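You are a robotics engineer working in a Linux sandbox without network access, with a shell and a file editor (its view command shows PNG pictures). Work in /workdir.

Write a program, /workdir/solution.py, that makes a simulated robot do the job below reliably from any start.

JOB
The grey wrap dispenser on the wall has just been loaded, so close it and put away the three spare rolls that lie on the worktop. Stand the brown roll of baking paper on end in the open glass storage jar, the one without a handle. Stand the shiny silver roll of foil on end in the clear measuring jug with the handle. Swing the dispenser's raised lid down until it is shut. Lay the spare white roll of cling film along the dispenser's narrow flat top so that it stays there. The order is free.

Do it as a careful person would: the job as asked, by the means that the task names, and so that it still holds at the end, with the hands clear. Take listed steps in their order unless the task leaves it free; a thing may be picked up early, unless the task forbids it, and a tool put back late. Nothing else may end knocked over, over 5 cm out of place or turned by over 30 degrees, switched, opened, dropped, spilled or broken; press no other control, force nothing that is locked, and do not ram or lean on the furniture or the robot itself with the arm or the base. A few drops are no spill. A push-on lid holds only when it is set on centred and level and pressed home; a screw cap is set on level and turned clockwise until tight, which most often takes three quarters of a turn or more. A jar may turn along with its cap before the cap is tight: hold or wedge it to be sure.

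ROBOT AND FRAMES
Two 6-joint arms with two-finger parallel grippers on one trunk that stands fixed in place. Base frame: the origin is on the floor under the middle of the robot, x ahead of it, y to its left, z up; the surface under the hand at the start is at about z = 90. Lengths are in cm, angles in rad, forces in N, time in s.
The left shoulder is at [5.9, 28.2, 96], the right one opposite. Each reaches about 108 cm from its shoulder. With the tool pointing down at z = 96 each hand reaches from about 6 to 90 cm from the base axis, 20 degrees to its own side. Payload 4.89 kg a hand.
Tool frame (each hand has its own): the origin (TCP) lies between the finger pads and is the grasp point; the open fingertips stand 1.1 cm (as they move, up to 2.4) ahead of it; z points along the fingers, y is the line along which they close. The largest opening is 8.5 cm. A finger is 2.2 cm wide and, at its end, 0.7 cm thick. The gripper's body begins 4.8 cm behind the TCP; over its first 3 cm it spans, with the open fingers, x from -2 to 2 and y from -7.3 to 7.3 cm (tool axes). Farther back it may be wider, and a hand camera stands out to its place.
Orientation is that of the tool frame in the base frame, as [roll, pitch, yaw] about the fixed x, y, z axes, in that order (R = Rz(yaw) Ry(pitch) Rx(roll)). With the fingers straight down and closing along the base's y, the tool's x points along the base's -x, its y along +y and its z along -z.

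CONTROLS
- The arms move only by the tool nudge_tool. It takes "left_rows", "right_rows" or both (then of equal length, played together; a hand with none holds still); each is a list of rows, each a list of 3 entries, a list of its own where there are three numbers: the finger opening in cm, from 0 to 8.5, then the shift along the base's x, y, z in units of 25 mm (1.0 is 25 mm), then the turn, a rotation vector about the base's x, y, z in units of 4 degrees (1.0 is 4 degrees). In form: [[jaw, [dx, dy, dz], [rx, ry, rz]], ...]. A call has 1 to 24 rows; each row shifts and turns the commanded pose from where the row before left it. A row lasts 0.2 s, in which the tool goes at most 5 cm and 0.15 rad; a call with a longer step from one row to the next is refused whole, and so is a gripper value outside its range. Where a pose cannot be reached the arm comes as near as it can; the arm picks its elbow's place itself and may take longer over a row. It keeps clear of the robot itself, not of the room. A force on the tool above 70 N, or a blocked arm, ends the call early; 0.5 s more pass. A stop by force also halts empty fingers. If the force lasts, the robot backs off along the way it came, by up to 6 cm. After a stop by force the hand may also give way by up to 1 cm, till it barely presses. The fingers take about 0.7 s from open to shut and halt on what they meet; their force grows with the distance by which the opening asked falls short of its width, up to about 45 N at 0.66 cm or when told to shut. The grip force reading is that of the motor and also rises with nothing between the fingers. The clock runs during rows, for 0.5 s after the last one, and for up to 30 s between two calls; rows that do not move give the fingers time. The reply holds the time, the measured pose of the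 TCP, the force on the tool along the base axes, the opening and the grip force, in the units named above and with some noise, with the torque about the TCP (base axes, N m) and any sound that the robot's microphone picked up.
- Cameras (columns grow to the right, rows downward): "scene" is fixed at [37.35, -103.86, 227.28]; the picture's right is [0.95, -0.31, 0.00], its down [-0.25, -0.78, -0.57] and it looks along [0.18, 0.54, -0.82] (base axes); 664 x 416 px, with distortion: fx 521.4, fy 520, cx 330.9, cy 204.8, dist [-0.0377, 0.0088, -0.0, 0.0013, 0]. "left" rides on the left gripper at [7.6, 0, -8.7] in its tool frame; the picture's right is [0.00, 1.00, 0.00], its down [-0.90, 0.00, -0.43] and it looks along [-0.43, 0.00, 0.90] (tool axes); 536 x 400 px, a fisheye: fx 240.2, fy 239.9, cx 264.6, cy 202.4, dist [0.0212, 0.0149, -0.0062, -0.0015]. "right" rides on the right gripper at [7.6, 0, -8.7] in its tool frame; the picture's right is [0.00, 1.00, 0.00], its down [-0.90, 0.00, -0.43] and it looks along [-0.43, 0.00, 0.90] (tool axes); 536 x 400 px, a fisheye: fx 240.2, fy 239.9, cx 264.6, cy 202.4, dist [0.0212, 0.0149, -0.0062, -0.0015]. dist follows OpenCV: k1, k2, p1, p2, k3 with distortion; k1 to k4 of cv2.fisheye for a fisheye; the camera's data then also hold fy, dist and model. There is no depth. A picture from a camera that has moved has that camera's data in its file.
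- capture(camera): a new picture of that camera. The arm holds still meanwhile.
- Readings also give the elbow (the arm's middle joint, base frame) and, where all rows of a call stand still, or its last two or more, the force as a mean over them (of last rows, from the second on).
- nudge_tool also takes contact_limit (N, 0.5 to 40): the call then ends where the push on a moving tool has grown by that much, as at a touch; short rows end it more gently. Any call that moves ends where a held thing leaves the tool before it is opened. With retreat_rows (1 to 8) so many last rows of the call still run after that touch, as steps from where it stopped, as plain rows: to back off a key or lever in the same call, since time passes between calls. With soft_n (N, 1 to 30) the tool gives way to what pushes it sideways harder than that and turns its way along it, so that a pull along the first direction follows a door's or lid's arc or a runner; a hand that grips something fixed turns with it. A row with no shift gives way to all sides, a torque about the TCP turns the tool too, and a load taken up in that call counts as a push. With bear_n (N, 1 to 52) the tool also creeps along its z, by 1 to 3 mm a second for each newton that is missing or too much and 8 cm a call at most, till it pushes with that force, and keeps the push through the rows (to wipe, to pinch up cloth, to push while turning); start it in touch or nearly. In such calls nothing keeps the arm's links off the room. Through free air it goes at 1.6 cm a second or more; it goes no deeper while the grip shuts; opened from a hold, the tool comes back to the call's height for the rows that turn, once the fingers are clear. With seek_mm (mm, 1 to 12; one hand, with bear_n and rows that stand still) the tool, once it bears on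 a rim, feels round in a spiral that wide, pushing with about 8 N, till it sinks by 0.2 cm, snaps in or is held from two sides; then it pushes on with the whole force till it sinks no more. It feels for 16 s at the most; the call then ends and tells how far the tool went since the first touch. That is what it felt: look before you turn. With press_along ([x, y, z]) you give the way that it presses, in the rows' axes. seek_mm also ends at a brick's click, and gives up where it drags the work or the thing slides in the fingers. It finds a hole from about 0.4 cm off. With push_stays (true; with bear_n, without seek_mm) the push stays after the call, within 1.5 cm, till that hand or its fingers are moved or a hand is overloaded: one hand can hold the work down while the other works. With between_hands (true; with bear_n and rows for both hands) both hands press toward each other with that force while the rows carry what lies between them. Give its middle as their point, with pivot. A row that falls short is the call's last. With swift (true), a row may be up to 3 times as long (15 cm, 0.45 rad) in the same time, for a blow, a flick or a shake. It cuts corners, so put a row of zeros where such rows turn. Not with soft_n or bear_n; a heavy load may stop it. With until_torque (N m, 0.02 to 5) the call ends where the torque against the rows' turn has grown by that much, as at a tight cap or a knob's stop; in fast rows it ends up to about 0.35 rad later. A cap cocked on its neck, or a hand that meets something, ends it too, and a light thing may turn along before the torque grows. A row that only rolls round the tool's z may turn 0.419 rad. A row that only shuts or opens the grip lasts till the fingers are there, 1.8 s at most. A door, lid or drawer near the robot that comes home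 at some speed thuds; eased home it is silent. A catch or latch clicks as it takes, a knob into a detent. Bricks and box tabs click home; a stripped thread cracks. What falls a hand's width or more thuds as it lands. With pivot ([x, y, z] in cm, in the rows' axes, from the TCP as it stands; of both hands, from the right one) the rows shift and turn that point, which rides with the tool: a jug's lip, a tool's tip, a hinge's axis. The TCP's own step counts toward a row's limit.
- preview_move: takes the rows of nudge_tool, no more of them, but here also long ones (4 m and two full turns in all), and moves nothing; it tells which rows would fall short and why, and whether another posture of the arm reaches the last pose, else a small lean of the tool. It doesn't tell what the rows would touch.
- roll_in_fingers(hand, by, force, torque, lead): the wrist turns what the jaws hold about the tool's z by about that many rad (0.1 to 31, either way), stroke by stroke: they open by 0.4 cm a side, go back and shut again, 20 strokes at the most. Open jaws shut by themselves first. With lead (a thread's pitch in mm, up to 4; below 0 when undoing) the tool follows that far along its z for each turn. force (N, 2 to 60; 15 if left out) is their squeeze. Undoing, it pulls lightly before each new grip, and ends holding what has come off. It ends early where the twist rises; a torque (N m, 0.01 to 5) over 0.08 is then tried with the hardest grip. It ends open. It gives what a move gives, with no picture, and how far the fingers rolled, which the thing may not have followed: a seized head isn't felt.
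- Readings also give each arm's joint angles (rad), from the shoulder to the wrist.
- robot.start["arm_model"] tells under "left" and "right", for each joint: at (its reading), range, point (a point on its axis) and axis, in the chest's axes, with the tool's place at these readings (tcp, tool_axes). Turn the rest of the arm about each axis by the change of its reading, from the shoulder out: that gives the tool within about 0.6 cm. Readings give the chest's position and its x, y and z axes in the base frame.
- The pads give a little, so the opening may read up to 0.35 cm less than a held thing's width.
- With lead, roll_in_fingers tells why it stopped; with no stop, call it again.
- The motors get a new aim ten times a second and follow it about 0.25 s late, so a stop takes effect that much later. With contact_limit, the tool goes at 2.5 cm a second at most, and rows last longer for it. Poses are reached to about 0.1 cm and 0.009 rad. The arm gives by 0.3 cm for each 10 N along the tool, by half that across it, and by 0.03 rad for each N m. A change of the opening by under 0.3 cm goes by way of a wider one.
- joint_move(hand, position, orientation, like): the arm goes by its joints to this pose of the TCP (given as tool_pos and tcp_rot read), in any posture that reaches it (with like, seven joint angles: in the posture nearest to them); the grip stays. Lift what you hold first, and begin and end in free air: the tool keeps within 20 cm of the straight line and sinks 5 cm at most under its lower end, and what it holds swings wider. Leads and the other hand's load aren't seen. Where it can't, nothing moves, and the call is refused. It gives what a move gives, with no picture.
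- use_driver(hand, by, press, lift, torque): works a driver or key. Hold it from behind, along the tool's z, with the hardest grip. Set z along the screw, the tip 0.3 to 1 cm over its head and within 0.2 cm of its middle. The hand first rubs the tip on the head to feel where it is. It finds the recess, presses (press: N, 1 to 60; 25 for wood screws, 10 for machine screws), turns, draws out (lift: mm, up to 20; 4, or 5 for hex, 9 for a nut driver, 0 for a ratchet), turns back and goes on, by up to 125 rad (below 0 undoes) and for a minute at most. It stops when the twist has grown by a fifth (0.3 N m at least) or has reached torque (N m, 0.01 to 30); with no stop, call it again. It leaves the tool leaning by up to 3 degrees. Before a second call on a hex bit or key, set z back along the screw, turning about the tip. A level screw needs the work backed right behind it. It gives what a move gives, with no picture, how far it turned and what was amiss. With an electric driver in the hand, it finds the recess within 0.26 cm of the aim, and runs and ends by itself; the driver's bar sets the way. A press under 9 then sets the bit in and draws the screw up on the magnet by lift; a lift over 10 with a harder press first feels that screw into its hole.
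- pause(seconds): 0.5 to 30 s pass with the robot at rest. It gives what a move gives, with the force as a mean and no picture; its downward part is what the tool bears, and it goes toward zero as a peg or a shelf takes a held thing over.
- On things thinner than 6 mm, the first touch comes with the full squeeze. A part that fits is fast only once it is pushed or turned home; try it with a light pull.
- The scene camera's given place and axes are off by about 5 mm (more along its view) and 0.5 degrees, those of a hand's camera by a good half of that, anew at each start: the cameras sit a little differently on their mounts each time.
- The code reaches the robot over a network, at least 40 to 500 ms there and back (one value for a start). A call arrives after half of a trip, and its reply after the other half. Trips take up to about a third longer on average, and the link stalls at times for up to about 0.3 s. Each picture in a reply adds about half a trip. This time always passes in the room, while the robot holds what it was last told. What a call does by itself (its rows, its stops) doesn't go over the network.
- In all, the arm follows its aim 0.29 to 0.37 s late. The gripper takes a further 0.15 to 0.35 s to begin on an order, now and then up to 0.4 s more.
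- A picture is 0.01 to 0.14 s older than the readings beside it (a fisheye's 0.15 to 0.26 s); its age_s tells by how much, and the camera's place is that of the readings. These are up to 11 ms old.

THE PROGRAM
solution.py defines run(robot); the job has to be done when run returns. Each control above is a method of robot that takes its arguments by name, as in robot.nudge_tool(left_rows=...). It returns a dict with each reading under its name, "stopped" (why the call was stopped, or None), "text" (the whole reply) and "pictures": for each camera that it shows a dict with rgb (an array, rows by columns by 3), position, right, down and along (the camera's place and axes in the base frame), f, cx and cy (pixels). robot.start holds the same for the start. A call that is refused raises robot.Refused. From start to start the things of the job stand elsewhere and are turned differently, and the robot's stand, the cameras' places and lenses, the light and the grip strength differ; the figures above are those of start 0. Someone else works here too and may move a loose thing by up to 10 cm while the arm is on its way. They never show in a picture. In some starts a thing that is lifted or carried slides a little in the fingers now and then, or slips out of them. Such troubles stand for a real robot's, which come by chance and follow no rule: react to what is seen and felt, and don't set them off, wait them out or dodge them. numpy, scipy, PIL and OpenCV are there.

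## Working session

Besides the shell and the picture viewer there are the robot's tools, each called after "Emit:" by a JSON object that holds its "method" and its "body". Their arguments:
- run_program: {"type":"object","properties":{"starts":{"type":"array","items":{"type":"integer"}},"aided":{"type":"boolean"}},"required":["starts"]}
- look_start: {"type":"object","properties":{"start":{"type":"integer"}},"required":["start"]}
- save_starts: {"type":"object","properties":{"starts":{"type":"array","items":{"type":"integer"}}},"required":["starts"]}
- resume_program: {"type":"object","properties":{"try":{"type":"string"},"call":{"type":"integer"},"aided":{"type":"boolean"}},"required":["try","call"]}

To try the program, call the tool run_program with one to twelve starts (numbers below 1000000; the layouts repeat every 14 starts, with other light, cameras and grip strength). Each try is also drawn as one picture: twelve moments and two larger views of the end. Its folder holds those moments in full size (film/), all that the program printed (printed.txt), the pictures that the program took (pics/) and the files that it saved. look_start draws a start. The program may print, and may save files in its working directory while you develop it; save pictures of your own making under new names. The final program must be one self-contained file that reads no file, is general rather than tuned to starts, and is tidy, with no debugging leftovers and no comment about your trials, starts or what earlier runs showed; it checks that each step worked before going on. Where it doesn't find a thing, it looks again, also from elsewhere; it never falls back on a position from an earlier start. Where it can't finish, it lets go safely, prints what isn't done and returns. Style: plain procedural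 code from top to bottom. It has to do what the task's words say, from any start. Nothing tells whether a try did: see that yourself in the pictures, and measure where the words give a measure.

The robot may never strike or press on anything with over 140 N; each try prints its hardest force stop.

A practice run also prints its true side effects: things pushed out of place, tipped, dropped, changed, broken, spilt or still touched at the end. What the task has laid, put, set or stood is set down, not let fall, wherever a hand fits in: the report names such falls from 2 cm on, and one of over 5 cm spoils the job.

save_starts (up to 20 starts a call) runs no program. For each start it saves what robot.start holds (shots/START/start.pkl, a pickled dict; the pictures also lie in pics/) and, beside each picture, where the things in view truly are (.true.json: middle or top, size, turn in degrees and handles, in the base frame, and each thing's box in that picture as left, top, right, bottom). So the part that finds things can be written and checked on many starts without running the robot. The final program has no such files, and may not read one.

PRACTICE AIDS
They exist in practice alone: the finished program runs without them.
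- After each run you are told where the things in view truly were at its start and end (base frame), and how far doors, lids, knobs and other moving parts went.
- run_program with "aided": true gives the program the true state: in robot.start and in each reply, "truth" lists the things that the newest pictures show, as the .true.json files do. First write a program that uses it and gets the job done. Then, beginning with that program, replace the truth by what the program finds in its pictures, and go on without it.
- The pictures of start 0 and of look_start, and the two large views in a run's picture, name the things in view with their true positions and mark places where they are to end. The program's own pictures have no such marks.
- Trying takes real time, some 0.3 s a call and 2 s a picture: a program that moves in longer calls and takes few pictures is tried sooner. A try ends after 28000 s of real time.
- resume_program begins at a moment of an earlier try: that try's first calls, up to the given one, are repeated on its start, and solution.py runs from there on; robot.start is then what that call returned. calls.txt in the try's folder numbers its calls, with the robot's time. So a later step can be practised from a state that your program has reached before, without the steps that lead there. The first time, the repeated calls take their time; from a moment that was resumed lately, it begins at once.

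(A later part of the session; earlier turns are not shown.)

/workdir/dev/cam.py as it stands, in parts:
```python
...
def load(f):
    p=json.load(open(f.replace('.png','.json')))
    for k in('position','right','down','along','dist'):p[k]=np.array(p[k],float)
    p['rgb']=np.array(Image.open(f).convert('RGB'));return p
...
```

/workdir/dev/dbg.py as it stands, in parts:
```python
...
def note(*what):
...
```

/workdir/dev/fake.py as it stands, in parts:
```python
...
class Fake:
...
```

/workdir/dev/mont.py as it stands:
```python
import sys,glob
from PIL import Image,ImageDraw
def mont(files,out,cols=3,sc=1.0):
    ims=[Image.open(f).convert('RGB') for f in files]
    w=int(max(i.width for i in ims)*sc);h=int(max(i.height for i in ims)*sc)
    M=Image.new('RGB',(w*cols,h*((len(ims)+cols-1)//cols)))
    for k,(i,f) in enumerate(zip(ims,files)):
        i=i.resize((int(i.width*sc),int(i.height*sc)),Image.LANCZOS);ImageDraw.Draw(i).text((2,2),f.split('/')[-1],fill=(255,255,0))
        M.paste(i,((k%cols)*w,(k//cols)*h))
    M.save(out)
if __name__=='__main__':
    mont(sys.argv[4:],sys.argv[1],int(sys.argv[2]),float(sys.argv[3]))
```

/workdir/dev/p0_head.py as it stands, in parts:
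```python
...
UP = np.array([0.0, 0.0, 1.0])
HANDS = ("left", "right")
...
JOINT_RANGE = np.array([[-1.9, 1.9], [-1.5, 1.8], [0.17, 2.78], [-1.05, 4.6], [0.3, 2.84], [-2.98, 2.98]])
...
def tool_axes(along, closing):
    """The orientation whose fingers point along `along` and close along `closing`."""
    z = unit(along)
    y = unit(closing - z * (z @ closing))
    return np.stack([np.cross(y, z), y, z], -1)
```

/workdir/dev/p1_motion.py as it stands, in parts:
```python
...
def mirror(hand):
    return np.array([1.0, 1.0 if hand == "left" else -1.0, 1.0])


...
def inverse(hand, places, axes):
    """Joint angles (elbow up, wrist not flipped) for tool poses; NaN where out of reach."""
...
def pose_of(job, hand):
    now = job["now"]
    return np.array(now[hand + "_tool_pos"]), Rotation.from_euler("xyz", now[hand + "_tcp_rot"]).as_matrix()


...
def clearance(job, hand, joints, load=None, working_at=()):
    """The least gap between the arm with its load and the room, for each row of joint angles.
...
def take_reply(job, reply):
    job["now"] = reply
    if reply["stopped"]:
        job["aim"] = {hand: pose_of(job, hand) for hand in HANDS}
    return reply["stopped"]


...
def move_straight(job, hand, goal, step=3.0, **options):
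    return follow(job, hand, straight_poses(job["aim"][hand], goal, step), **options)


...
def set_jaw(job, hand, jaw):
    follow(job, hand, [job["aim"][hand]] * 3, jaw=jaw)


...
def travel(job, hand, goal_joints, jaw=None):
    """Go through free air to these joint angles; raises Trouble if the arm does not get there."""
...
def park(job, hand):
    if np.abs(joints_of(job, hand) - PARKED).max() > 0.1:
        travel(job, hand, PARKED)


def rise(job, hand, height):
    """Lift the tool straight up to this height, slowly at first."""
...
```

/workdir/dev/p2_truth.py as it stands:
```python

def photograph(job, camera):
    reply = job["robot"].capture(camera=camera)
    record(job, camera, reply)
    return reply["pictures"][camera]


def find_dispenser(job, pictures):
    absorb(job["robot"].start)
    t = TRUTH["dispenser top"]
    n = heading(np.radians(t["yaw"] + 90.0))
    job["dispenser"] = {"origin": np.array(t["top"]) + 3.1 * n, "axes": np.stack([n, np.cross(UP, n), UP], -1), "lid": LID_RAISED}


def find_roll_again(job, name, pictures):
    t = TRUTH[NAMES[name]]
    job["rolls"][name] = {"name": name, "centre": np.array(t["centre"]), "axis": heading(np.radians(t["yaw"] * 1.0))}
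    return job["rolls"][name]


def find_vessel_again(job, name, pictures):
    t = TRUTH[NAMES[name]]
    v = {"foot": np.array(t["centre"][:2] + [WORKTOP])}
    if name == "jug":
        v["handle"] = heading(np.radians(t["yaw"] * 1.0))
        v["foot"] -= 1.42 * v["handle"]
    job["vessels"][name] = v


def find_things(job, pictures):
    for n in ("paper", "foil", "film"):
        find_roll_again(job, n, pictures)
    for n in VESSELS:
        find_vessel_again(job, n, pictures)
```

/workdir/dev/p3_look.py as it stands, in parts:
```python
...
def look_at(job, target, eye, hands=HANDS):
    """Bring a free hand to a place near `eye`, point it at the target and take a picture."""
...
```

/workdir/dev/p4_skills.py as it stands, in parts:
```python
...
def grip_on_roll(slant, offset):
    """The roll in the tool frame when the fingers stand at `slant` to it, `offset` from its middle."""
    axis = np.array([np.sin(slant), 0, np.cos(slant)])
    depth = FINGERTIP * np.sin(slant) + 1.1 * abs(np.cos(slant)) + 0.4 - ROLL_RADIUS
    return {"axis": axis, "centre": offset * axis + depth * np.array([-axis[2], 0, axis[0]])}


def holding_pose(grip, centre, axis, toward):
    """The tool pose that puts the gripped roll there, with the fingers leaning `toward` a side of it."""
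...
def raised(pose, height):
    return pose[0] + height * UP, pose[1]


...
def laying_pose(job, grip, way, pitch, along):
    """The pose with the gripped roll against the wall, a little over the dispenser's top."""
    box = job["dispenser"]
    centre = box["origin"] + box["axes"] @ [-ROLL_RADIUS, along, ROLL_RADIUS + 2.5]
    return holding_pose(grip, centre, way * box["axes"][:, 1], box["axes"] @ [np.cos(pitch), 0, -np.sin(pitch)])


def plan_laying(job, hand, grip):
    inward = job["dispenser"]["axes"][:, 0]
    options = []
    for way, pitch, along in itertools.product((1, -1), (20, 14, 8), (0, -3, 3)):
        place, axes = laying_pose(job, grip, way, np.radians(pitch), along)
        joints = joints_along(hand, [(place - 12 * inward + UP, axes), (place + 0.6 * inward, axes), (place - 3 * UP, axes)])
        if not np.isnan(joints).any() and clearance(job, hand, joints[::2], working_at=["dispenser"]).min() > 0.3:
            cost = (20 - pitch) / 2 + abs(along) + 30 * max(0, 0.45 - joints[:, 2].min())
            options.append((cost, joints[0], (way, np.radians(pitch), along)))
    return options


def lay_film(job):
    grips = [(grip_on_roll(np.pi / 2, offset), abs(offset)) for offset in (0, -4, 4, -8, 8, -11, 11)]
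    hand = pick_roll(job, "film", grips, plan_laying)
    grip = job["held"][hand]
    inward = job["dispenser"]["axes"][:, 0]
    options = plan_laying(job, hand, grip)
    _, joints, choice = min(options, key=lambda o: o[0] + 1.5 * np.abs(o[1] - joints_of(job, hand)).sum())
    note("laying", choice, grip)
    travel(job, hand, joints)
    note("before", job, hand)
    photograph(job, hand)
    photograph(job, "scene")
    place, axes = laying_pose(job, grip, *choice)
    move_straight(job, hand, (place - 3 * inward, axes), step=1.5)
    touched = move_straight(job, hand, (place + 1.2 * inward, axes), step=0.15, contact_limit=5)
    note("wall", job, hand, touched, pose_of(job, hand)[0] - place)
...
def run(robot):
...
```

```bash
cd /workdir/dev; python3 fake.py 1 2 3 4 6 8 9 10 12 13 | grep -E "====|TROUBLE|gripped|stood|laying|edge|Error|error" | cut -c1-150
cat > k2.py <<'E'
exec(open('p0_head.py').read()+open('p1_motion.py').read()+open('p4_skills.py').read())
job={'dispenser':{'origin':np.array([105,-4.3,132]),'axes':np.eye(3)}}
JOINT_RANGE[2,0]=0.05
for slant in (90,75,60,45):
  for off in (-11,-8,8,11):
    for pitch in (20,10,0):
      best=None
      for way in (1,-1):
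        for hand in HANDS:
          for along in (-3,0,3):
            g=grip_on_roll(np.radians(slant),off)
            p,R=laying_pose(job,g,way,np.radians(pitch),along)
            q=inverse(hand,p,R)[0]
            if not np.isnan(q).any() and (best is None or q[2]>best[0][2]): best=(q.round(2),hand,way,along)
      if best: print(slant,off,pitch,best)
E
python3 k2.py
```

```text
========= 1
gripped t=48.3 right [ 66.  -32.   92.7] w=3.35
laying (-1, np.float64(0.3490658503988659), 0) {'axis': array([1.000000e+00, 0.000000e+00, 6.123234e-17]), 'centre': array([-6.00076932e-17,  0.000000
gripped t=95.0 right [ 57.  -42.8  92.7] w=3.35
stood t=127.7 right [ 44.6 -74.1 123.7] w=8.5
gripped t=138.6 right [ 53.  -21.5  92.7] w=3.35
stood t=171.0 right [ 43.4 -10.4 123.8] w=8.5
========= 2
gripped t=44.9 left [61.  13.  92.7] w=3.35
laying (-1, np.float64(0.3490658503988659), 0) {'axis': array([1.000000e+00, 0.000000e+00, 6.123234e-17]), 'centre': array([-6.00076932e-17,  0.000000
gripped t=91.4 left [52.   2.2 92.9] w=3.35
stood t=123.0 left [ 37.4 -10.8 122.3] w=8.5
gripped t=132.8 left [48.  23.5 92.7] w=3.35
stood t=164.6 left [ 45.9  44.2 123.8] w=8.5
========= 3
gripped t=61.6 left [66.  48.  92.7] w=3.35
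laying (-1, np.float64(0.3490658503988659), 0) {'axis': array([1.000000e+00, 0.000000e+00, 6.123234e-17]), 'centre': array([-6.00076932e-17,  0.000000
gripped t=108.3 left [57.  37.2 92.7] w=3.35
stood t=139.5 left [ 39.7  25.  123.7] w=8.5
gripped t=149.1 left [53.  58.5 92.7] w=3.35
stood t=181.5 left [ 42.7  71.8 123.8] w=8.5
========= 4
gripped t=50.2 left [61.  33.  92.7] w=3.35
laying (1, np.float64(0.3490658503988659), 0) {'axis': array([1.000000e+00, 0.000000e+00, 6.123234e-17]), 'centre': array([-6.00076932e-17,  0.0000000
gripped t=96.9 left [52.  22.2 92.7] w=3.35
stood t=128.3 left [ 44.4  -3.6 123.7] w=8.5
gripped t=137.9 left [48.  43.5 92.7] w=3.35
stood t=170.1 left [ 37.9  51.2 123.8] w=8.5
========= 6
gripped t=49.6 left [61.  18.  92.7] w=3.35
laying (1, np.float64(0.3490658503988659), 0) {'axis': array([1.000000e+00, 0.000000e+00, 6.123234e-17]), 'centre': array([-6.00076932e-17,  0.0000000
gripped t=96.3 left [52.   7.2 92.7] w=3.35
stood t=127.9 left [ 48.5   1.8 123.7] w=8.5
gripped t=137.7 left [48.  28.5 92.7] w=3.35
stood t=169.3 left [ 46.3  39.2 123.8] w=8.5
========= 8
gripped t=50.4 left [61.  33.  92.7] w=3.35
laying (1, np.float64(0.3490658503988659), 0) {'axis': array([1.000000e+00, 0.000000e+00, 6.123234e-17]), 'centre': array([-6.00076932e-17,  0.0000000
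gripped t=97.1 left [52.  22.2 92.7] w=3.35
stood t=128.7 left [ 45.2   8.5 123.7] w=8.5
gripped t=138.5 left [48.  43.5 92.7] w=3.35
stood t=170.3 left [ 49.8  47.1 123.8] w=8.5
========= 9
gripped t=51.0 left [66.  38.  92.7] w=3.35
laying (1, np.float64(0.3490658503988659), 0) {'axis': array([1.000000e+00, 0.000000e+00, 6.123234e-17]), 'centre': array([-6.00076932e-17,  0.0000000
gripped t=97.5 left [57.  27.2 92.9] w=3.35
stood t=128.9 left [ 48.   20.5 122.3] w=8.5
gripped t=138.5 left [53.  48.5 92.7] w=3.35
stood t=170.5 left [ 55.6  63.8 123.8] w=8.5
========= 10
gripped t=52.6 left [62.2 66.5 92.7] w=3.35
laying (-1, np.float64(0.3490658503988659), 0) {'axis': array([1.000000e+00, 0.000000e+00, 6.123234e-17]), 'centre': array([-6.00076932e-17,  0.000000
gripped t=98.9 left [63.5 52.5 92.9] w=3.35
stood t=130.5 left [ 67.7  29.5 122.3] w=8.5
gripped t=140.3 left [45.6 64.7 92.7] w=3.35
stood t=172.3 left [ 25.9  85.6 123.8] w=8.5
========= 12
gripped t=51.0 left [66.  38.  92.7] w=3.35
laying (1, np.float64(0.3490658503988659), 0) {'axis': array([1.000000e+00, 0.000000e+00, 6.123234e-17]), 'centre': array([-6.00076932e-17,  0.0000000
gripped t=97.5 left [57.  27.2 92.9] w=3.35
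stood t=129.1 left [ 42.6   0.4 122.3] w=8.5
gripped t=138.7 left [53.  48.5 92.7] w=3.35
stood t=170.9 left [ 49.1  70.3 123.8] w=8.5
========= 13
gripped t=51.0 right [ 71.  -37.   92.7] w=3.35
laying (-1, np.float64(0.3490658503988659), 0) {'axis': array([1.000000e+00, 0.000000e+00, 6.123234e-17]), 'centre': array([-6.00076932e-17,  0.000000
gripped t=97.5 right [ 62.  -47.8  92.9] w=3.35
stood t=129.3 right [ 55.2 -73.5 122.3] w=8.5
gripped t=138.9 right [ 58.  -26.5  92.9] w=3.35
stood t=170.5 right [ 56.5   1.4 122.4] w=8.5
90 -11 10 (array([ 0.14,  1.02,  0.24,  2.65,  1.71, -1.55]), 'right', -1, -3)
90 -11 0 (array([ 0.14,  1.03,  0.33,  2.93,  1.71, -1.57]), 'right', -1, -3)
90 -8 0 (array([ 0.18,  1.13,  0.13,  2.83,  1.75, -1.57]), 'right', -1, -3)
90 8 0 (array([0.18, 1.13, 0.13, 2.83, 1.75, 1.57]), 'right', 1, -3)
90 11 10 (array([0.14, 1.02, 0.24, 2.65, 1.71, 1.6 ]), 'right', 1, -3)
90 11 0 (array([0.14, 1.03, 0.33, 2.93, 1.71, 1.57]), 'right', 1, -3)
75 8 10 (array([0.1 , 0.99, 0.3 , 2.68, 1.4 , 1.59]), 'right', 1, -3)
75 8 0 (array([0.1 , 1.  , 0.38, 2.95, 1.4 , 1.57]), 'right', 1, -3)
75 11 10 (array([0.05, 0.93, 0.4 , 2.73, 1.36, 1.58]), 'right', 1, -3)
75 11 0 (array([0.06, 0.96, 0.46, 2.99, 1.36, 1.57]), 'right', 1, -3)
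60 8 10 (array([0.02, 1.07, 0.15, 2.61, 1.06, 1.57]), 'right', 1, -3)
60 8 0 (array([0.02, 1.08, 0.23, 2.88, 1.06, 1.57]), 'right', 1, -3)
60 11 10 (array([-0.02,  1.01,  0.27,  2.67,  1.02,  1.57]), 'right', 1, -3)
60 11 0 (array([-0.02,  1.03,  0.32,  2.92,  1.02,  1.57]), 'right', 1, -3)
```

```bash
cd /workdir/dev; python3 - <<'E'
s=open('/workdir/dev/p4_skills.py').read()
s=s.replace('''    grips = [(grip_on_roll(np.pi / 2, offset), abs(offset)) for offset in (0, -4, 4, -8, 8, -11, 11)]
''','''    grips = [(grip_on_roll(np.radians(slant), offset), abs(offset) + (90 - slant) / 10)
             for slant, offset in ((90, 0), (90, 4), (90, -4), (90, 8), (90, -8), (77, 8), (77, 10.5))]
''').replace("(20, 14, 8), (0, -3, 3)","(20, 15, 10), (0, -3, 3)").replace('note("laying", choice, grip)','note("laying", np.array(choice), grip["centre"])')
open('/workdir/dev/p4_skills.py','w').write(s)
E
python3 fake.py 7 | cut -c1-150
cat > build.sh <<'E'
#!/bin/bash
cd /workdir/dev; cat "$@" > ../solution.py; python3 -m py_compile ../solution.py && wc -l ../solution.py
E
chmod +x build.sh; ./build.sh p0_head.py dbg.py p1_motion.py p2_truth.py p3_look.py p4_skills.py
```

```text
========= 7
lid None -4.6
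TROUBLE no way to take the film roll and bring it to its place
state t=43.6 left [ 31.7  71.1 138.5] w=8.5
state t=43.6 right [ 67.   -4.3 142. ] w=8.5
gripped t=54.5 right [ 48.  -18.2  92.9] w=3.35
lifted t=57.6 right [ 48.  -18.2 113.9] w=3.35
over t=64.0 right [ 46.3 -40.8 130. ] w=3.35
floor t=79.2 right [ 46.3 -40.8 109.5] w=3.35 None [ 0.  0. -3.]
stood t=85.7 right [ 41.4 -49.3 120.3] w=8.5
gripped t=100.2 left [58.   3.5 92.9] w=3.35
lifted t=103.3 left [ 58.    3.5 113.9] w=3.35
over t=107.2 left [ 37.1  13.6 132. ] w=3.35
floor t=123.2 left [ 37.1  13.6 109.6] w=3.35 None [ 0.  0. -3.]
stood t=129.7 left [ 34.5   4.1 120.4] w=8.5
cpu 3.9
715 ../solution.py
```

Emit:
{"method": "run_program", "body": {"starts": [0,3,7,10], "aided": true}}

```text
start 0: the program crashed; ended at 9 s after 6 calls; force stops 0; side effects: none; picture: runs/008_start0/film.png
truly, at the start (base frame, cm): new baking paper roll middle [41.0, -27.0, 91.7], turned -176.0 degrees; glass storage jar middle [34.4, -8.7, 98.2], turned -93.0 degrees; new kitchen foil roll middle [45.0, -48.0, 91.7], turned -178.0 degrees; measuring jug middle [38.4, -58.7, 97.2], turned 7.0 degrees; dispenser lid middle [83.2, -34.3, 130.3], turned to 101.7 degrees (shut 0.0, open 102.0); new cling film roll middle [61.0, -37.0, 91.7], turned 0.0 degrees; dispenser top top [91.9, -34.3, 132.0], turned -90.0 degrees; lid middle [59.0, 15.0, 95.9], turned -84.0 degrees; food box middle [59.0, 15.0, 93.0], turned -84.0 degrees; sponge middle [62.0, 41.0, 91.6]; lunch box catch middle [70.3, 18.3, 94.4], turned to 0.0 degrees (shut 0.0, open 90.0); lunch box lid middle [77.7, 18.0, 96.7], turned to -0.0 degrees (shut 0.0, open 105.0); lunch box middle [78.0, 18.0, 92.1], turned -92.0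 degrees; washing-up liquid middle [85.0, 43.0, 101.2], turned -85.0 degrees; bread roll middle [59.0, -3.0, 92.3]
truly, at the end (base frame, cm): new baking paper roll middle [41.0, -27.0, 91.7], turned -176.0 degrees; glass storage jar middle [34.4, -8.7, 98.2], turned -93.0 degrees; new kitchen foil roll middle [45.0, -48.0, 91.7], turned -178.0 degrees; measuring jug middle [38.4, -58.7, 97.2], turned 7.0 degrees; dispenser lid middle [83.2, -34.3, 130.3], turned to 101.7 degrees (shut 0.0, open 102.0); new cling film roll middle [61.0, -37.0, 91.7], turned 0.0 degrees; dispenser top top [91.9, -34.3, 132.0], turned -90.0 degrees
truly, parts that move: dispenser lid turns from 0 (shut) to 102 (open) degrees: 101.7 at the start, 101.7 to 101.7 on the way, 101.7 at the end; lunch box catch turns from 0 (shut) to 90 (open) degrees: 0 at the start, 0 to 0 on the way, 0 at the end; lunch box lid turns from 0 (shut) to 105 (open) degrees: -0 at the start, -0 to -0 on the way, -0 at the end
Traceback (most recent call last):
  File "solution.py", line 700, in run
    look_round(job)
    ~~~~~~~~~~^^^^^
  File "solution.py", line 438, in look_round
    park(job, HANDS[1 - HANDS.index(hand)]) if abs(eye[1]) < 15 else None
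    ~~~~^^^^^^^^^^^^^^^^^^^^^^^^^^^^^^^^^^^
  File "solution.py", line 348, in park
    travel(job, hand, PARKED)
    ~~~~~~^^^^^^^^^^^^^^^^^^^
  File "solution.py", line 343, in travel
    raise Trouble(f"the {hand} arm was stopped on its way: {stopped}")
<run_path>.Trouble: the right arm was stopped on its way: stopped in row 11 (right hand): the arm was blocked; the commanded pose is now the measured one

start 3: the program ran to its end; ended at 113 s after 55 calls; force stops 2, the hardest at 70 N; side effects: jug tipped; jug was pushed out of place; picture: runs/008_start3/film.png
truly, at the start (base frame, cm): new baking paper roll middle [46.0, 58.0, 91.7], turned -176.0 degrees; glass storage jar middle [34.6, 74.0, 98.2], turned 137.0 degrees; new kitchen foil roll middle [50.0, 37.0, 91.7], turned -178.0 degrees; measuring jug middle [35.2, 19.1, 97.5], turned 0.0 degrees; dispenser lid middle [88.2, 50.7, 130.3], turned to 101.7 degrees (shut 0.0, open 102.0); new cling film roll middle [66.0, 48.0, 91.7], turned 0.0 degrees; dispenser top top [96.9, 50.7, 132.0], turned -90.0 degrees; cherry tomato middle [64.4, 20.9, 92.2], turned -10.0 degrees; top right kitchen unit drawer middle [57.1, 40.4, 77.7], slid to 0.0 (shut 0.0, open 57.5); cereal bowl middle [66.0, 20.0, 93.4], turned -90.0 degrees; kitchen scale middle [66.0, -33.0, 90.9], turned -93.0 degrees; cherry tomato middle [66.0, 18.1, 92.2], turned -90.0 degrees; cherry tomato middle [67.6, 20.9, 92.2], turned -50.0 degrees; dial middle [64.0, -52.0, 94.8], turned to 0.0 degrees (shut 0.0, open 355.0); kitchen timer middle [64.0, -52.0, 91.7], turned -105.0 degrees; mug middle [73.5, -17.0, 94.7], turned 10.0 degrees
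truly, at the end (base frame, cm): new baking paper roll middle [45.9, 58.0, 91.7], turned -88.0 degrees; glass storage jar middle [34.6, 74.0, 98.2], turned 137.0 degrees; new kitchen foil roll middle [50.0, 37.0, 91.7], turned -178.0 degrees; measuring jug middle [49.6, 22.9, 94.8], turned 36.0 degrees; dispenser lid middle [94.1, 50.7, 122.2], turned to -0.0 degrees (shut 0.0, open 102.0); new cling film roll middle [66.0, 48.0, 91.7], turned 0.0 degrees; dispenser top top [96.9, 50.7, 132.0], turned -90.0 degrees
truly, parts that move: dispenser lid turns from 0 (shut) to 102 (open) degrees: 101.7 at the start, -0 to 101.7 on the way, -0 at the end; top right kitchen unit drawer slides from 0 (shut) to 575 (open) mm: 0 at the start, 0 to 0 on the way, 0 at the end; dial turns from 0 (shut) to 355 (open) degrees: 0 at the start, 0 to 0 on the way, 0 at the end; kitchen scale tare button slides from 0 (shut) to 2 (open) mm: -0 at the start, -0 to -0 on the way, -0 at the end; foil flap turns from 0 (shut) to 60 (open) degrees: -0 at the start, -0 to -0 on the way, -0 at the end; film clip's sprung half turns from -6 (shut) to 28 (open) degrees: -2.4 at the start, -2.4 to -2.4 on the way, -2.4 at the end; film clip's sprung half turns from -6 (shut) to 28 (open) degrees: -2.4 at the start, -2.4 to -2.4 on the way, -2.4 at the end; film clip's sprung half turns from -6 (shut) to 28 (open) degrees: -2.4 at the start, -2.4 to -2.4 on the way, -2.4 at the end
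TROUBLE the lid resists on its way down
state t=55.0 left [ 85.1  50.7 123. ] w=4.34
state t=57.8 right [ 31.7 -71.  138.5] w=8.5
TROUBLE the fingers met something on the way to the film roll
state t=69.1 left [66.  48.  97.2] w=5.87
state t=73.8 right [ 31.7 -71.  138.5] w=8.5
TROUBLE the fingers met something on the way to the foil roll
state t=84.4 left [ 57.   37.2 101.8] w=6.53
state t=86.1 right [ 31.7 -71.  138.5] w=8.5
TROUBLE the fingers did not close on the paper roll
state t=101.2 left [46.1 51.  92.8] w=0.0
state t=106.3 right [ 31.7 -71.  138.5] w=8.5

start 7: the program ran to its end; ended at 139 s after 63 calls; force stops 0; side effects: box foil roll broken; box foil roll is still touched; picture: runs/008_start7/film.png
truly, at the start (base frame, cm): new baking paper roll middle [51.0, 3.0, 91.7], turned -176.0 degrees; glass storage jar middle [37.4, 14.8, 98.2], turned -22.0 degrees; new kitchen foil roll middle [55.0, -18.0, 91.7], turned -178.0 degrees; measuring jug middle [45.7, -40.4, 97.2], turned -151.0 degrees; dispenser lid middle [93.2, -4.3, 130.3], turned to 101.7 degrees (shut 0.0, open 102.0); new cling film roll middle [71.0, -7.0, 91.7], turned 0.0 degrees; dispenser top top [101.9, -4.3, 132.0], turned -90.0 degrees
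truly, at the end (base frame, cm): new baking paper roll middle [37.2, 14.9, 105.3], turned 75.0 degrees; glass storage jar middle [37.4, 14.8, 98.2], turned -22.0 degrees; new kitchen foil roll middle [29.7, -65.8, 134.3], turned -69.0 degrees; measuring jug middle [45.7, -40.4, 97.2], turned -151.0 degrees; dispenser lid middle [99.1, -4.3, 122.2], turned to -0.0 degrees (shut 0.0, open 102.0); new cling film roll middle [71.0, -7.0, 91.7], turned 0.0 degrees; dispenser top top [101.9, -4.3, 132.0], turned -90.0 degrees
truly, parts that move: dispenser lid turns from 0 (shut) to 102 (open) degrees: 101.7 at the start, 0 to 101.7 on the way, -0 at the end; foil flap turns from 0 (shut) to 60 (open) degrees: -0 at the start, -0 to -0 on the way, -0 at the end; film clip's sprung half turns from -6 (shut) to 28 (open) degrees: -2.4 at the start, -2.4 to -2.4 on the way, -2.4 at the end; film clip's sprung half turns from -6 (shut) to 28 (open) degrees: -2.4 at the start, -2.4 to -2.4 on the way, -2.4 at the end; film clip's sprung half turns from -6 (shut) to 28 (open) degrees: -2.4 at the start, -2.4 to -2.4 on the way, -2.4 at the end; top right kitchen unit drawer slides from 0 (shut) to 575 (open) mm: 0 at the start, 0 to 0 on the way, 0 at the end; second right kitchen unit drawer slides from 0 (shut) to 575 (open) mm: 0 at the start, 0 to 0 on the way, 0 at the end
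lid stopped in row 11 (right hand): the force on the tool change -6.24
TROUBLE no way to take the film roll and bring it to its place
state t=57.3 left [ 31.8  71.2 138.4] w=8.52
state t=57.3 right [ 67.   -4.4 142.1] w=8.51
TROUBLE the fingers did not close on the foil roll
state t=72.9 left [ 31.8  71.2 138.4] w=8.52
state t=72.9 right [ 48.  -18.4  93. ] w=2.21
gripped t=99.8 left [57.9  3.5 93. ] w=3.62 inhand err [-0.1 -0.   0. ] tilt 90
lifted t=103.3 left [ 57.9   3.3 113.9] w=3.62 inhand err [-0.   0.   0.1] tilt 90
over t=108.6 left [ 37.   13.7 132. ] w=3.62 inhand err [-0.  0.  0.] tilt 179
floor t=123.0 left [ 37.   13.5 112.3] w=3.62 inhand err [-0. -0.  0.] tilt 180 stopped in row 18 (left hand): the force on the tool changed [-0.13 -0.07 -0.33]
stood t=133.1 left [ 34.6   4.1 123. ] w=8.51

start 10: the program ran to its end; ended at 160 s after 81 calls; force stops 0; side effects: box foil roll broken; box foil roll was dropped, not set down; picture: runs/008_start10/film.png
truly, at the start (base frame, cm): new baking paper roll middle [41.0, 59.4, 91.7], turned -131.0 degrees; glass storage jar middle [17.5, 85.6, 98.2], turned 134.0 degrees; new kitchen foil roll middle [58.7, 47.4, 91.7], turned -133.0 degrees; measuring jug middle [66.5, 19.4, 97.2], turned -24.0 degrees; dispenser lid middle [76.0, 84.1, 130.3], turned to 101.7 degrees (shut 0.0, open 102.0); new cling film roll middle [62.2, 66.5, 91.7], turned 45.0 degrees; dispenser top top [82.1, 90.3, 132.0], turned -45.0 degrees
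truly, at the end (base frame, cm): new baking paper roll middle [17.4, 85.6, 105.3], turned 172.0 degrees; glass storage jar middle [17.5, 85.6, 98.2], turned 134.0 degrees; new kitchen foil roll middle [62.5, 52.1, 91.4], turned 139.0 degrees; measuring jug middle [66.5, 19.4, 97.2], turned -24.0 degrees; dispenser lid middle [80.2, 88.3, 122.2], turned to -0.0 degrees (shut 0.0, open 102.0); new cling film roll middle [82.8, 90.9, 133.7], turned -144.0 degrees; dispenser top top [82.1, 90.3, 132.0], turned -45.0 degrees
truly, parts that move: dispenser lid turns from 0 (shut) to 102 (open) degrees: 101.7 at the start, 0 to 101.7 on the way, -0 at the end; foil flap turns from 0 (shut) to 60 (open) degrees: -0 at the start, -0 to -0 on the way, -0 at the end; film clip's sprung half turns from -6 (shut) to 28 (open) degrees: -2.4 at the start, -2.4 to -2.4 on the way, -2.4 at the end; film clip's sprung half turns from -6 (shut) to 28 (open) degrees: -2.4 at the start, -2.4 to -2.4 on the way, -2.4 at the end; top right kitchen unit drawer slides from 0 (shut) to 575 (open) mm: 0 at the start, 0 to 0 on the way, 0 at the end; film clip's sprung half turns from -6 (shut) to 28 (open) degrees: -2.4 at the start, -2.4 to -2.4 on the way, -2.4 at the end; second right kitchen unit drawer slides from 0 (shut) to 575 (open) mm: 0 at the start, 0 to 0 on the way, 0 at the end; lunch box catch turns from 0 (shut) to 90 (open) degrees: 0 at the start, 0 to 0 on the way, 0 at the end
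lid stopped in row 11 (left hand): the force on the tool changed -6.24
gripped t=61.4 left [62.2 66.5 92.7] w=3.42 inhand err [0. 0. 0.] tilt 90
lifted t=64.8 left [ 62.3  66.6 113.7] w=3.42 inhand err [ 0.   0.  -0.1] tilt 90
laying [-1.    0.35  0.  ] [-0.    0.    0.98]
before t=68.9 left [ 73.9  82.  137.6] w=3.42 inhand err [ 0.1  0.  -0. ] tilt 90
wall t=75.9 left [ 82.2  90.4 136.7] w=3.42 inhand err [ 0.1 -0.  -0. ] tilt 90 stopped in row 21 (left hand): the force on the tool changed [-0.19 -0.21  0.14]
top t=79.9 left [ 82.   90.2 135.3] w=3.42 inhand err [0. 0. 0.] tilt 90 stopped in row 13 (left hand): the force on the tool changed [-0.42 -0.38 -1.3 ]
open t=82.6 left [ 82.   90.2 135.6] w=4.2
drawn t=92.9 left [ 79.4  87.6 135.6] w=4.24
laid t=98.3 left [ 59.5  67.5 146. ] w=8.51
TROUBLE the fingers did not close on the foil roll
state t=109.0 left [63.4 52.3 92.9] w=2.8
state t=113.2 right [ 31.8 -71.2 138.2] w=8.52
gripped t=122.9 left [45.7 64.8 92.8] w=3.61 inhand err [0.1 0.1 0.2] tilt 90
lifted t=126.3 left [ 45.7  64.7 113.8] w=3.61 inhand err [0.1 0.1 0.2] tilt 90
over t=133.8 left [ 18.6  85.6 132. ] w=3.55 inhand err [0.1 0.  0.3] tilt 180
floor t=146.2 left [ 18.6  85.6 112.7] w=3.55 inhand err [0.1 0.  0.4] tilt 180 stopped in row 15 (left hand): the force on the tool changed [0.1  0.01 0.06]
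stood t=155.5 left [ 26.   85.6 126.8] w=8.54
```

View /workdir/runs/008_start3/film.png

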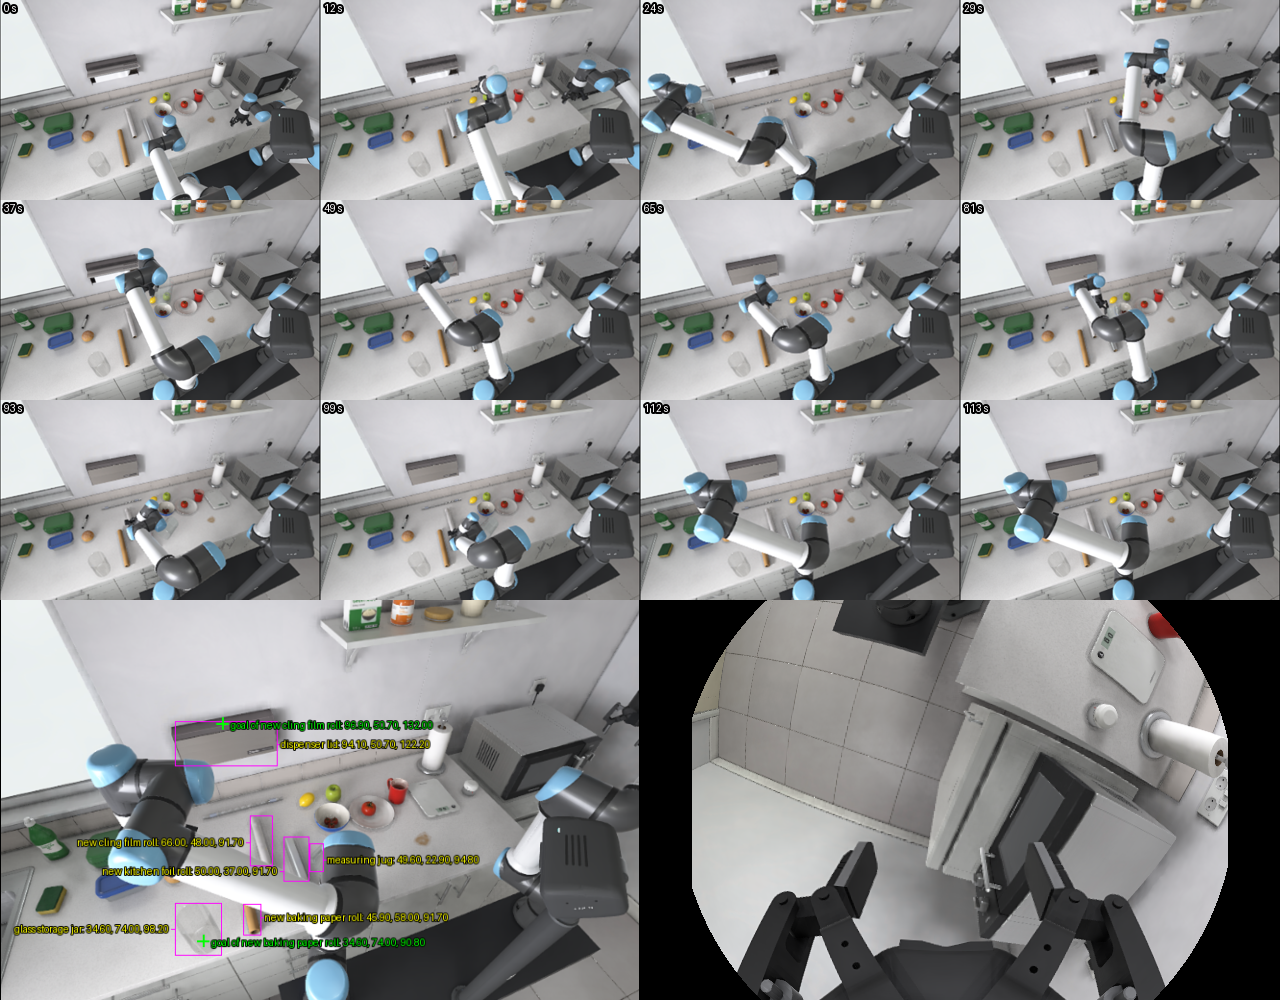

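```bash
cd /workdir; cat runs/008_start0/calls.txt; head -12 runs/008_start3/calls.txt; python3 - <<'E'
import pickle,numpy as np
for s in (0,3):
  R=pickle.load(open(f'runs/008_start{s}/records.pkl','rb'))
  for r in R[:9]:
    n=r['now'];print(r['camera'],r['by'],n['t'],n['left_tool_pos'],n['left_joint angles'],n['right_tool_pos'],n['right_joint angles'],r['truth'].get('measuring jug',{}).get('tilt'))
E
ls runs/008_start0/film;python3 dev/mont.py /tmp/a.png 2 1 $(ls runs/008_start0/film/* | tail -2)
```

```text
1 2.4 s nudge_tool
2 2.6 s capture
3 5.4 s nudge_tool
4 5.7 s capture
5 6.0 s capture
6 9.0 s nudge_tool
1 5.1 s nudge_tool
2 9.2 s nudge_tool
3 11.5 s nudge_tool
4 11.8 s capture
5 14.3 s nudge_tool
6 14.6 s capture
7 15.0 s capture
8 19.7 s nudge_tool
9 19.9 s capture
10 23.4 s nudge_tool
11 29.1 s nudge_tool
12 29.4 s capture
left look_at/look_round 2.4 [44.55, 29.93, 140.68] [-0.068, -0.546, 0.0, 1.66, 1.941, 1.517, -0.049] [32.55, -34.48, 147.98] [-0.23, -0.126, 0.0, 0.648, 0.52, 1.571, -0.23] 0
right look_at/look_round 5.4 [44.53, 29.92, 140.68] [-0.07, -0.548, 0.0, 1.66, 1.943, 1.515, -0.049] [44.65, -30.07, 140.59] [-0.068, -0.545, 0.0, 1.66, 1.941, 1.522, -0.049] 0
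scene look_round/run 5.4 [44.53, 29.92, 140.68] [-0.07, -0.548, 0.0, 1.66, 1.943, 1.515, -0.049] [44.65, -30.07, 140.59] [-0.068, -0.545, 0.0, 1.66, 1.941, 1.522, -0.049] 0
left look_at/look_round 11.5 [44.65, 30.18, 140.58] [-0.072, -0.545, 0.0, 1.656, 1.936, 1.522, -0.049] [32.65, -28.53, 121.88] [0.002, -0.501, 0.0, 1.738, 1.239, 1.571, 0.002] 44
right look_at/look_round 14.3 [44.64, 30.15, 140.56] [-0.072, -0.545, 0.0, 1.658, 1.937, 1.522, -0.049] [44.65, -29.88, 140.63] [-0.065, -0.543, 0.0, 1.658, 1.941, 1.522, -0.044] 44
scene look_round/run 14.3 [44.64, 30.15, 140.56] [-0.072, -0.545, 0.0, 1.658, 1.937, 1.522, -0.049] [44.65, -29.88, 140.63] [-0.065, -0.543, 0.0, 1.658, 1.941, 1.522, -0.044] 44
left look_at/look_round 19.7 [49.57, 92.01, 131.84] [-1.059, 0.466, 0.0, 0.546, 1.122, 1.566, -1.059] [44.68, -29.87, 140.6] [-0.065, -0.543, 0.0, 1.66, 1.943, 1.52, -0.044] 7
left look_at/look_round 29.1 [49.92, 5.72, 132.06] [0.466, 0.236, 0.0, 0.846, 1.124, 1.6, 0.468] [31.74, -70.98, 138.46] [-1.201, -0.101, 0.0, 1.0, 0.897, 1.567, 0.0] 1
left look_at/look_round 33.7 [50.05, 65.63, 131.81] [-0.78, 0.044, 0.0, 1.072, 1.152, 1.539, -0.78] [31.76, -70.99, 138.44] [-1.201, -0.101, 0.0, 1.0, 0.897, 1.566, 0.0] 1
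left look_at/look_round 36.7 [49.97, 35.67, 132.14] [-0.162, -0.093, 0.0, 1.199, 1.157, 1.571, -0.162] [31.73, -70.98, 138.46] [-1.201, -0.101, 0.0, 1.0, 0.897, 1.566, 0.0] 1
scene look_round/run 36.7 [49.97, 35.67, 132.14] [-0.162, -0.093, 0.0, 1.199, 1.157, 1.571, -0.162] [31.73, -70.98, 138.46] [-1.201, -0.101, 0.0, 1.0, 0.897, 1.566, 0.0] 1
left look_at/shut_lid 40.5 [62.04, 38.81, 141.91] [-0.103, -0.218, 0.0, 1.653, 2.571, 1.759, -0.047] [31.72, -71.0, 138.45] [-1.201, -0.101, 0.0, 1.0, 0.897, 1.566, 0.0] 62
00_0s.png
01_0s.png
02_6s.png
03_6s.png
04_6s.png
05_6s.png
06_6s.png
07_6s.png
08_6s.png
09_6s.png
10_9s.png
11_9s.png
```

View /tmp/a.png

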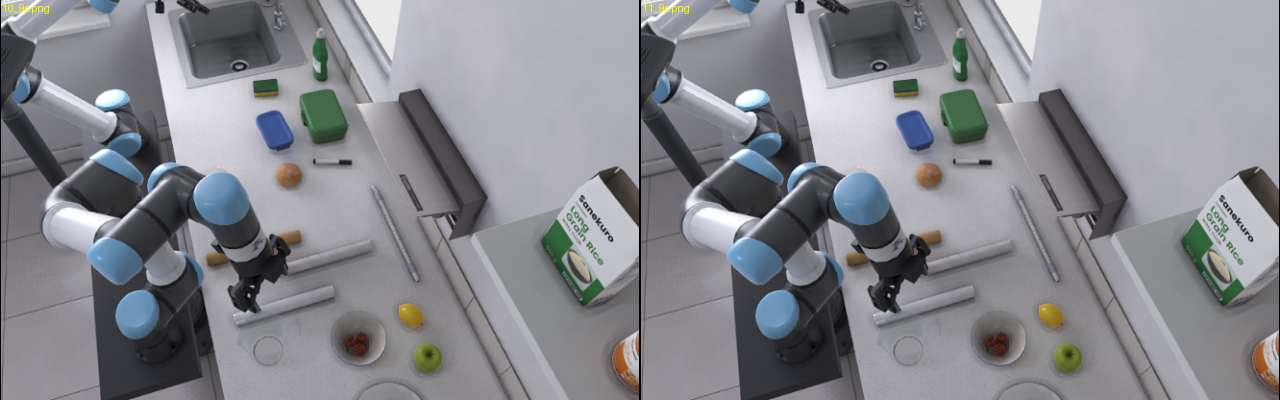

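```bash
cd /workdir/dev; cat > t1.py <<'E'
import sys;sys.argv=sys.argv[:1]
exec(open('fake.py').read())
np.set_printoptions(precision=2,suppress=True,linewidth=150)
fr=find_route
def find_route(job,hand,a,b,load):
    c=fr(job,hand,a,b,load);print(hand,np.array(c),clearance(job,hand,np.array(c),load));return c
shut_lid=lay_film=lambda j:None
stand_roll=lambda *a:None
run(Fake(0))
E
python3 t1.py | head -20; python3 - <<'E'
from PIL import Image
a=Image.open('/workdir/shots/3/pics/000_left.png').crop((0,110,300,400)).resize((900,870),Image.LANCZOS)
b=Image.open('/workdir/shots/3/pics/000_right.png').crop((380,100,536,330)).resize((590,870),Image.LANCZOS)
m=Image.new('RGB',(1490,870));m.paste(a,(0,0));m.paste(b,(900,0));m.save('/tmp/a.png')
E
```

```text
left [[ 0.01 -0.07  1.41  1.35  1.57  0.01]
 [-0.07 -0.54  1.66  1.94  1.52 -0.05]] [6.46 4.05]
right [[-0.23 -0.13  0.65  0.52  1.57 -0.23]
 [-0.06 -0.54  1.66  1.94  1.53 -0.04]] [6.36 4.07]
right [[-0.06 -0.54  1.66  1.94  1.53 -0.04]
 [-1.2  -0.1   1.    0.9   1.57  0.  ]] [4.07 6.42]
left [[-0.07 -0.54  1.66  1.94  1.52 -0.05]
 [ 0.41  0.05  1.07  1.16  1.59  0.41]] [4.05 6.48]
right [[-1.2  -0.1   1.    0.9   1.57  0.  ]
 [-1.03  0.16  0.94  1.12  1.53 -1.03]] [6.42 6.3 ]
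right [[-1.03  0.16  0.94  1.12  1.53 -1.03]
 [ 0.23 -0.07  1.19  1.16  1.58  0.23]] [6.3  6.45]
right [[ 0.23 -0.07  1.19  1.16  1.58  0.23]
 [-0.55 -0.2   1.29  1.13  1.55 -0.55]] [6.45 6.15]
left [[ 0.41  0.05  1.07  1.16  1.59  0.41]
 [-1.2  -0.1   1.    0.9   1.57  0.  ]] [6.48 6.42]
right [[-0.55 -0.2   1.29  1.13  1.55 -0.55]
 [-1.2  -0.1   1.    0.9   1.57  0.  ]] [6.15 6.42]
```

View /tmp/a.png

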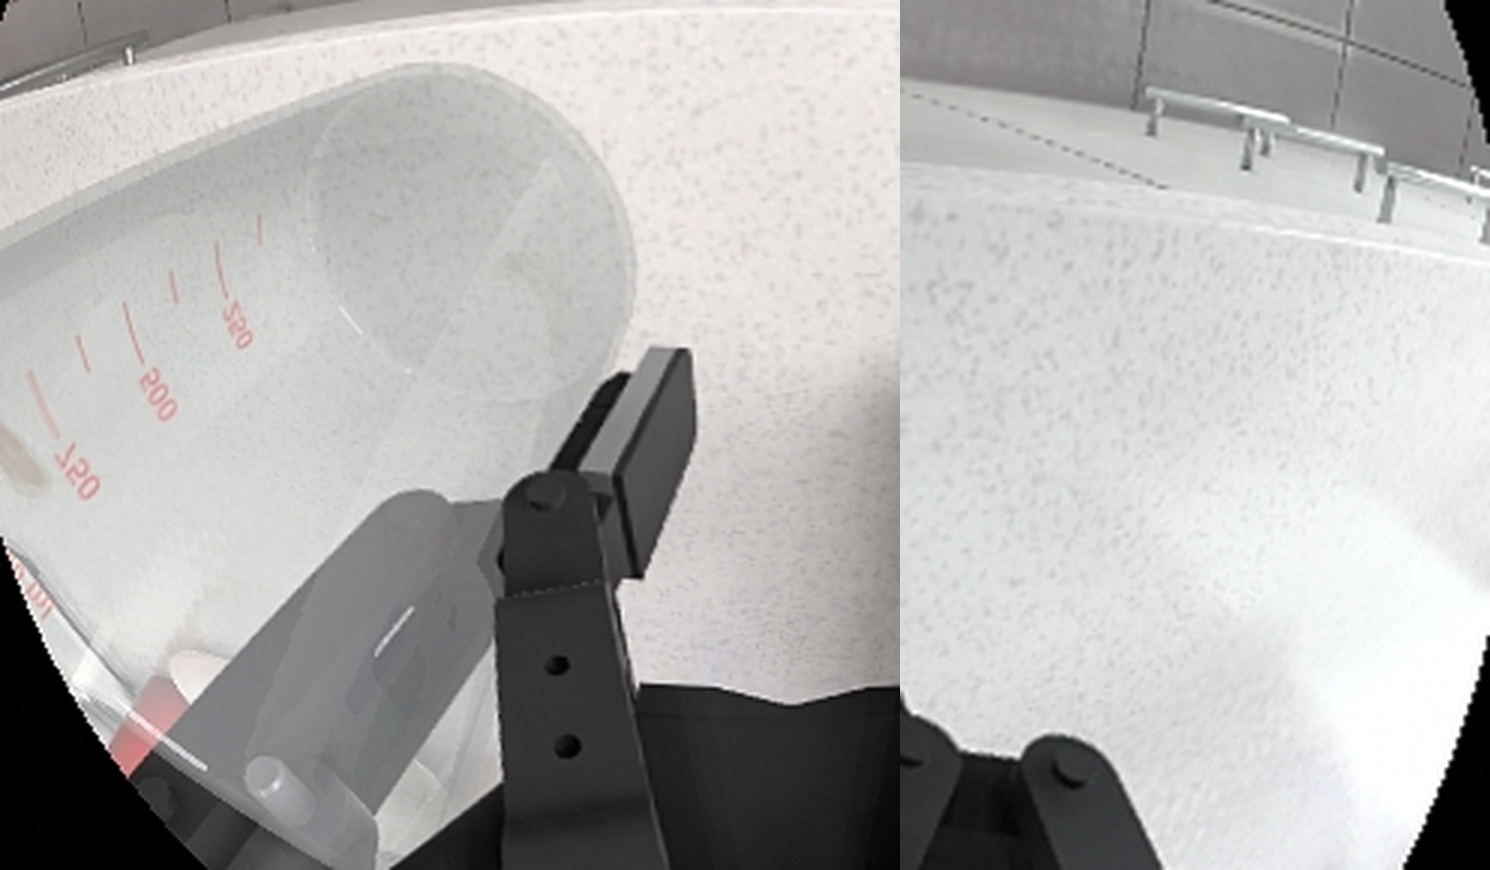

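```bash
cd /workdir/dev; cat > e4.py <<'E'

def run(robot):
    job = {"robot": robot, "now": robot.start, "vessels": {}, "rolls": {}, "held": {}}
    job["aim"] = {hand: pose_of(job, hand) for hand in HANDS}
    job["jaw"] = {hand: min(8.5, robot.start[hand + "_grip_width"]) for hand in HANDS}
    h="right"
    eye = np.array([44.0, 30.0, 140.0]) * mirror(h)
    look_at(job, eye + [45, 0, -40], eye, [h])
    try: park(job,h)
    except Trouble as t: print(t);print(job["now"]["text"])
    find_dispenser(job,[]);find_things(job,[])
    travel(job,h,inverse(h,np.array([50,-40,125.]),tool_axes(-UP,np.array([0,1.,0])))[0])
    for name,jaws in (("foil",(4.0,3.6,3.25,3.6,3.3,3.2)),("paper",(4.0,3.5,3.2)),("film",(4.0,3.5,3.2))):
        roll=job["rolls"][name];g=grip_on_roll(np.radians(42),7)
        pose=holding_pose(g,roll["centre"],roll["axis"]*-np.sign(roll["axis"][0]),-UP)
        travel(job,h,inverse(h,*raised(pose,12))[0],jaw=6)
        move_straight(job,h,pose)
        for j in jaws:
            set_jaw(job,h,j);print(name,j,job["now"][h+"_grip_width"],job["now"][h+"_finger_force"],job["now"]["t"])
        job["held"][h]=dict(g,name=name);photograph(job,h)
        note("g",job,h);rise(job,h,103);note("up",job,h,job["now"][h+"_finger_force"],job["now"][h+"_wrist_force"])
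        take_reply(job,robot.pause(seconds=4));note("up",job,h,job["now"][h+"_finger_force"],job["now"][h+"_wrist_force"],job["now"][h+"_ft_torque"])
        move_straight(job,h,pose,step=1);set_jaw(job,h,6);del job["held"][h];rise(job,h,115)
        take_reply(job,robot.pause(seconds=4));note("empty",job,h,job["now"][h+"_wrist_force"],job["now"][h+"_ft_torque"])
E
./build.sh p0_head.py dbg.py p1_motion.py p2_truth.py p3_look.py p4_skills.py e4.py
```

```text
739 ../solution.py
```

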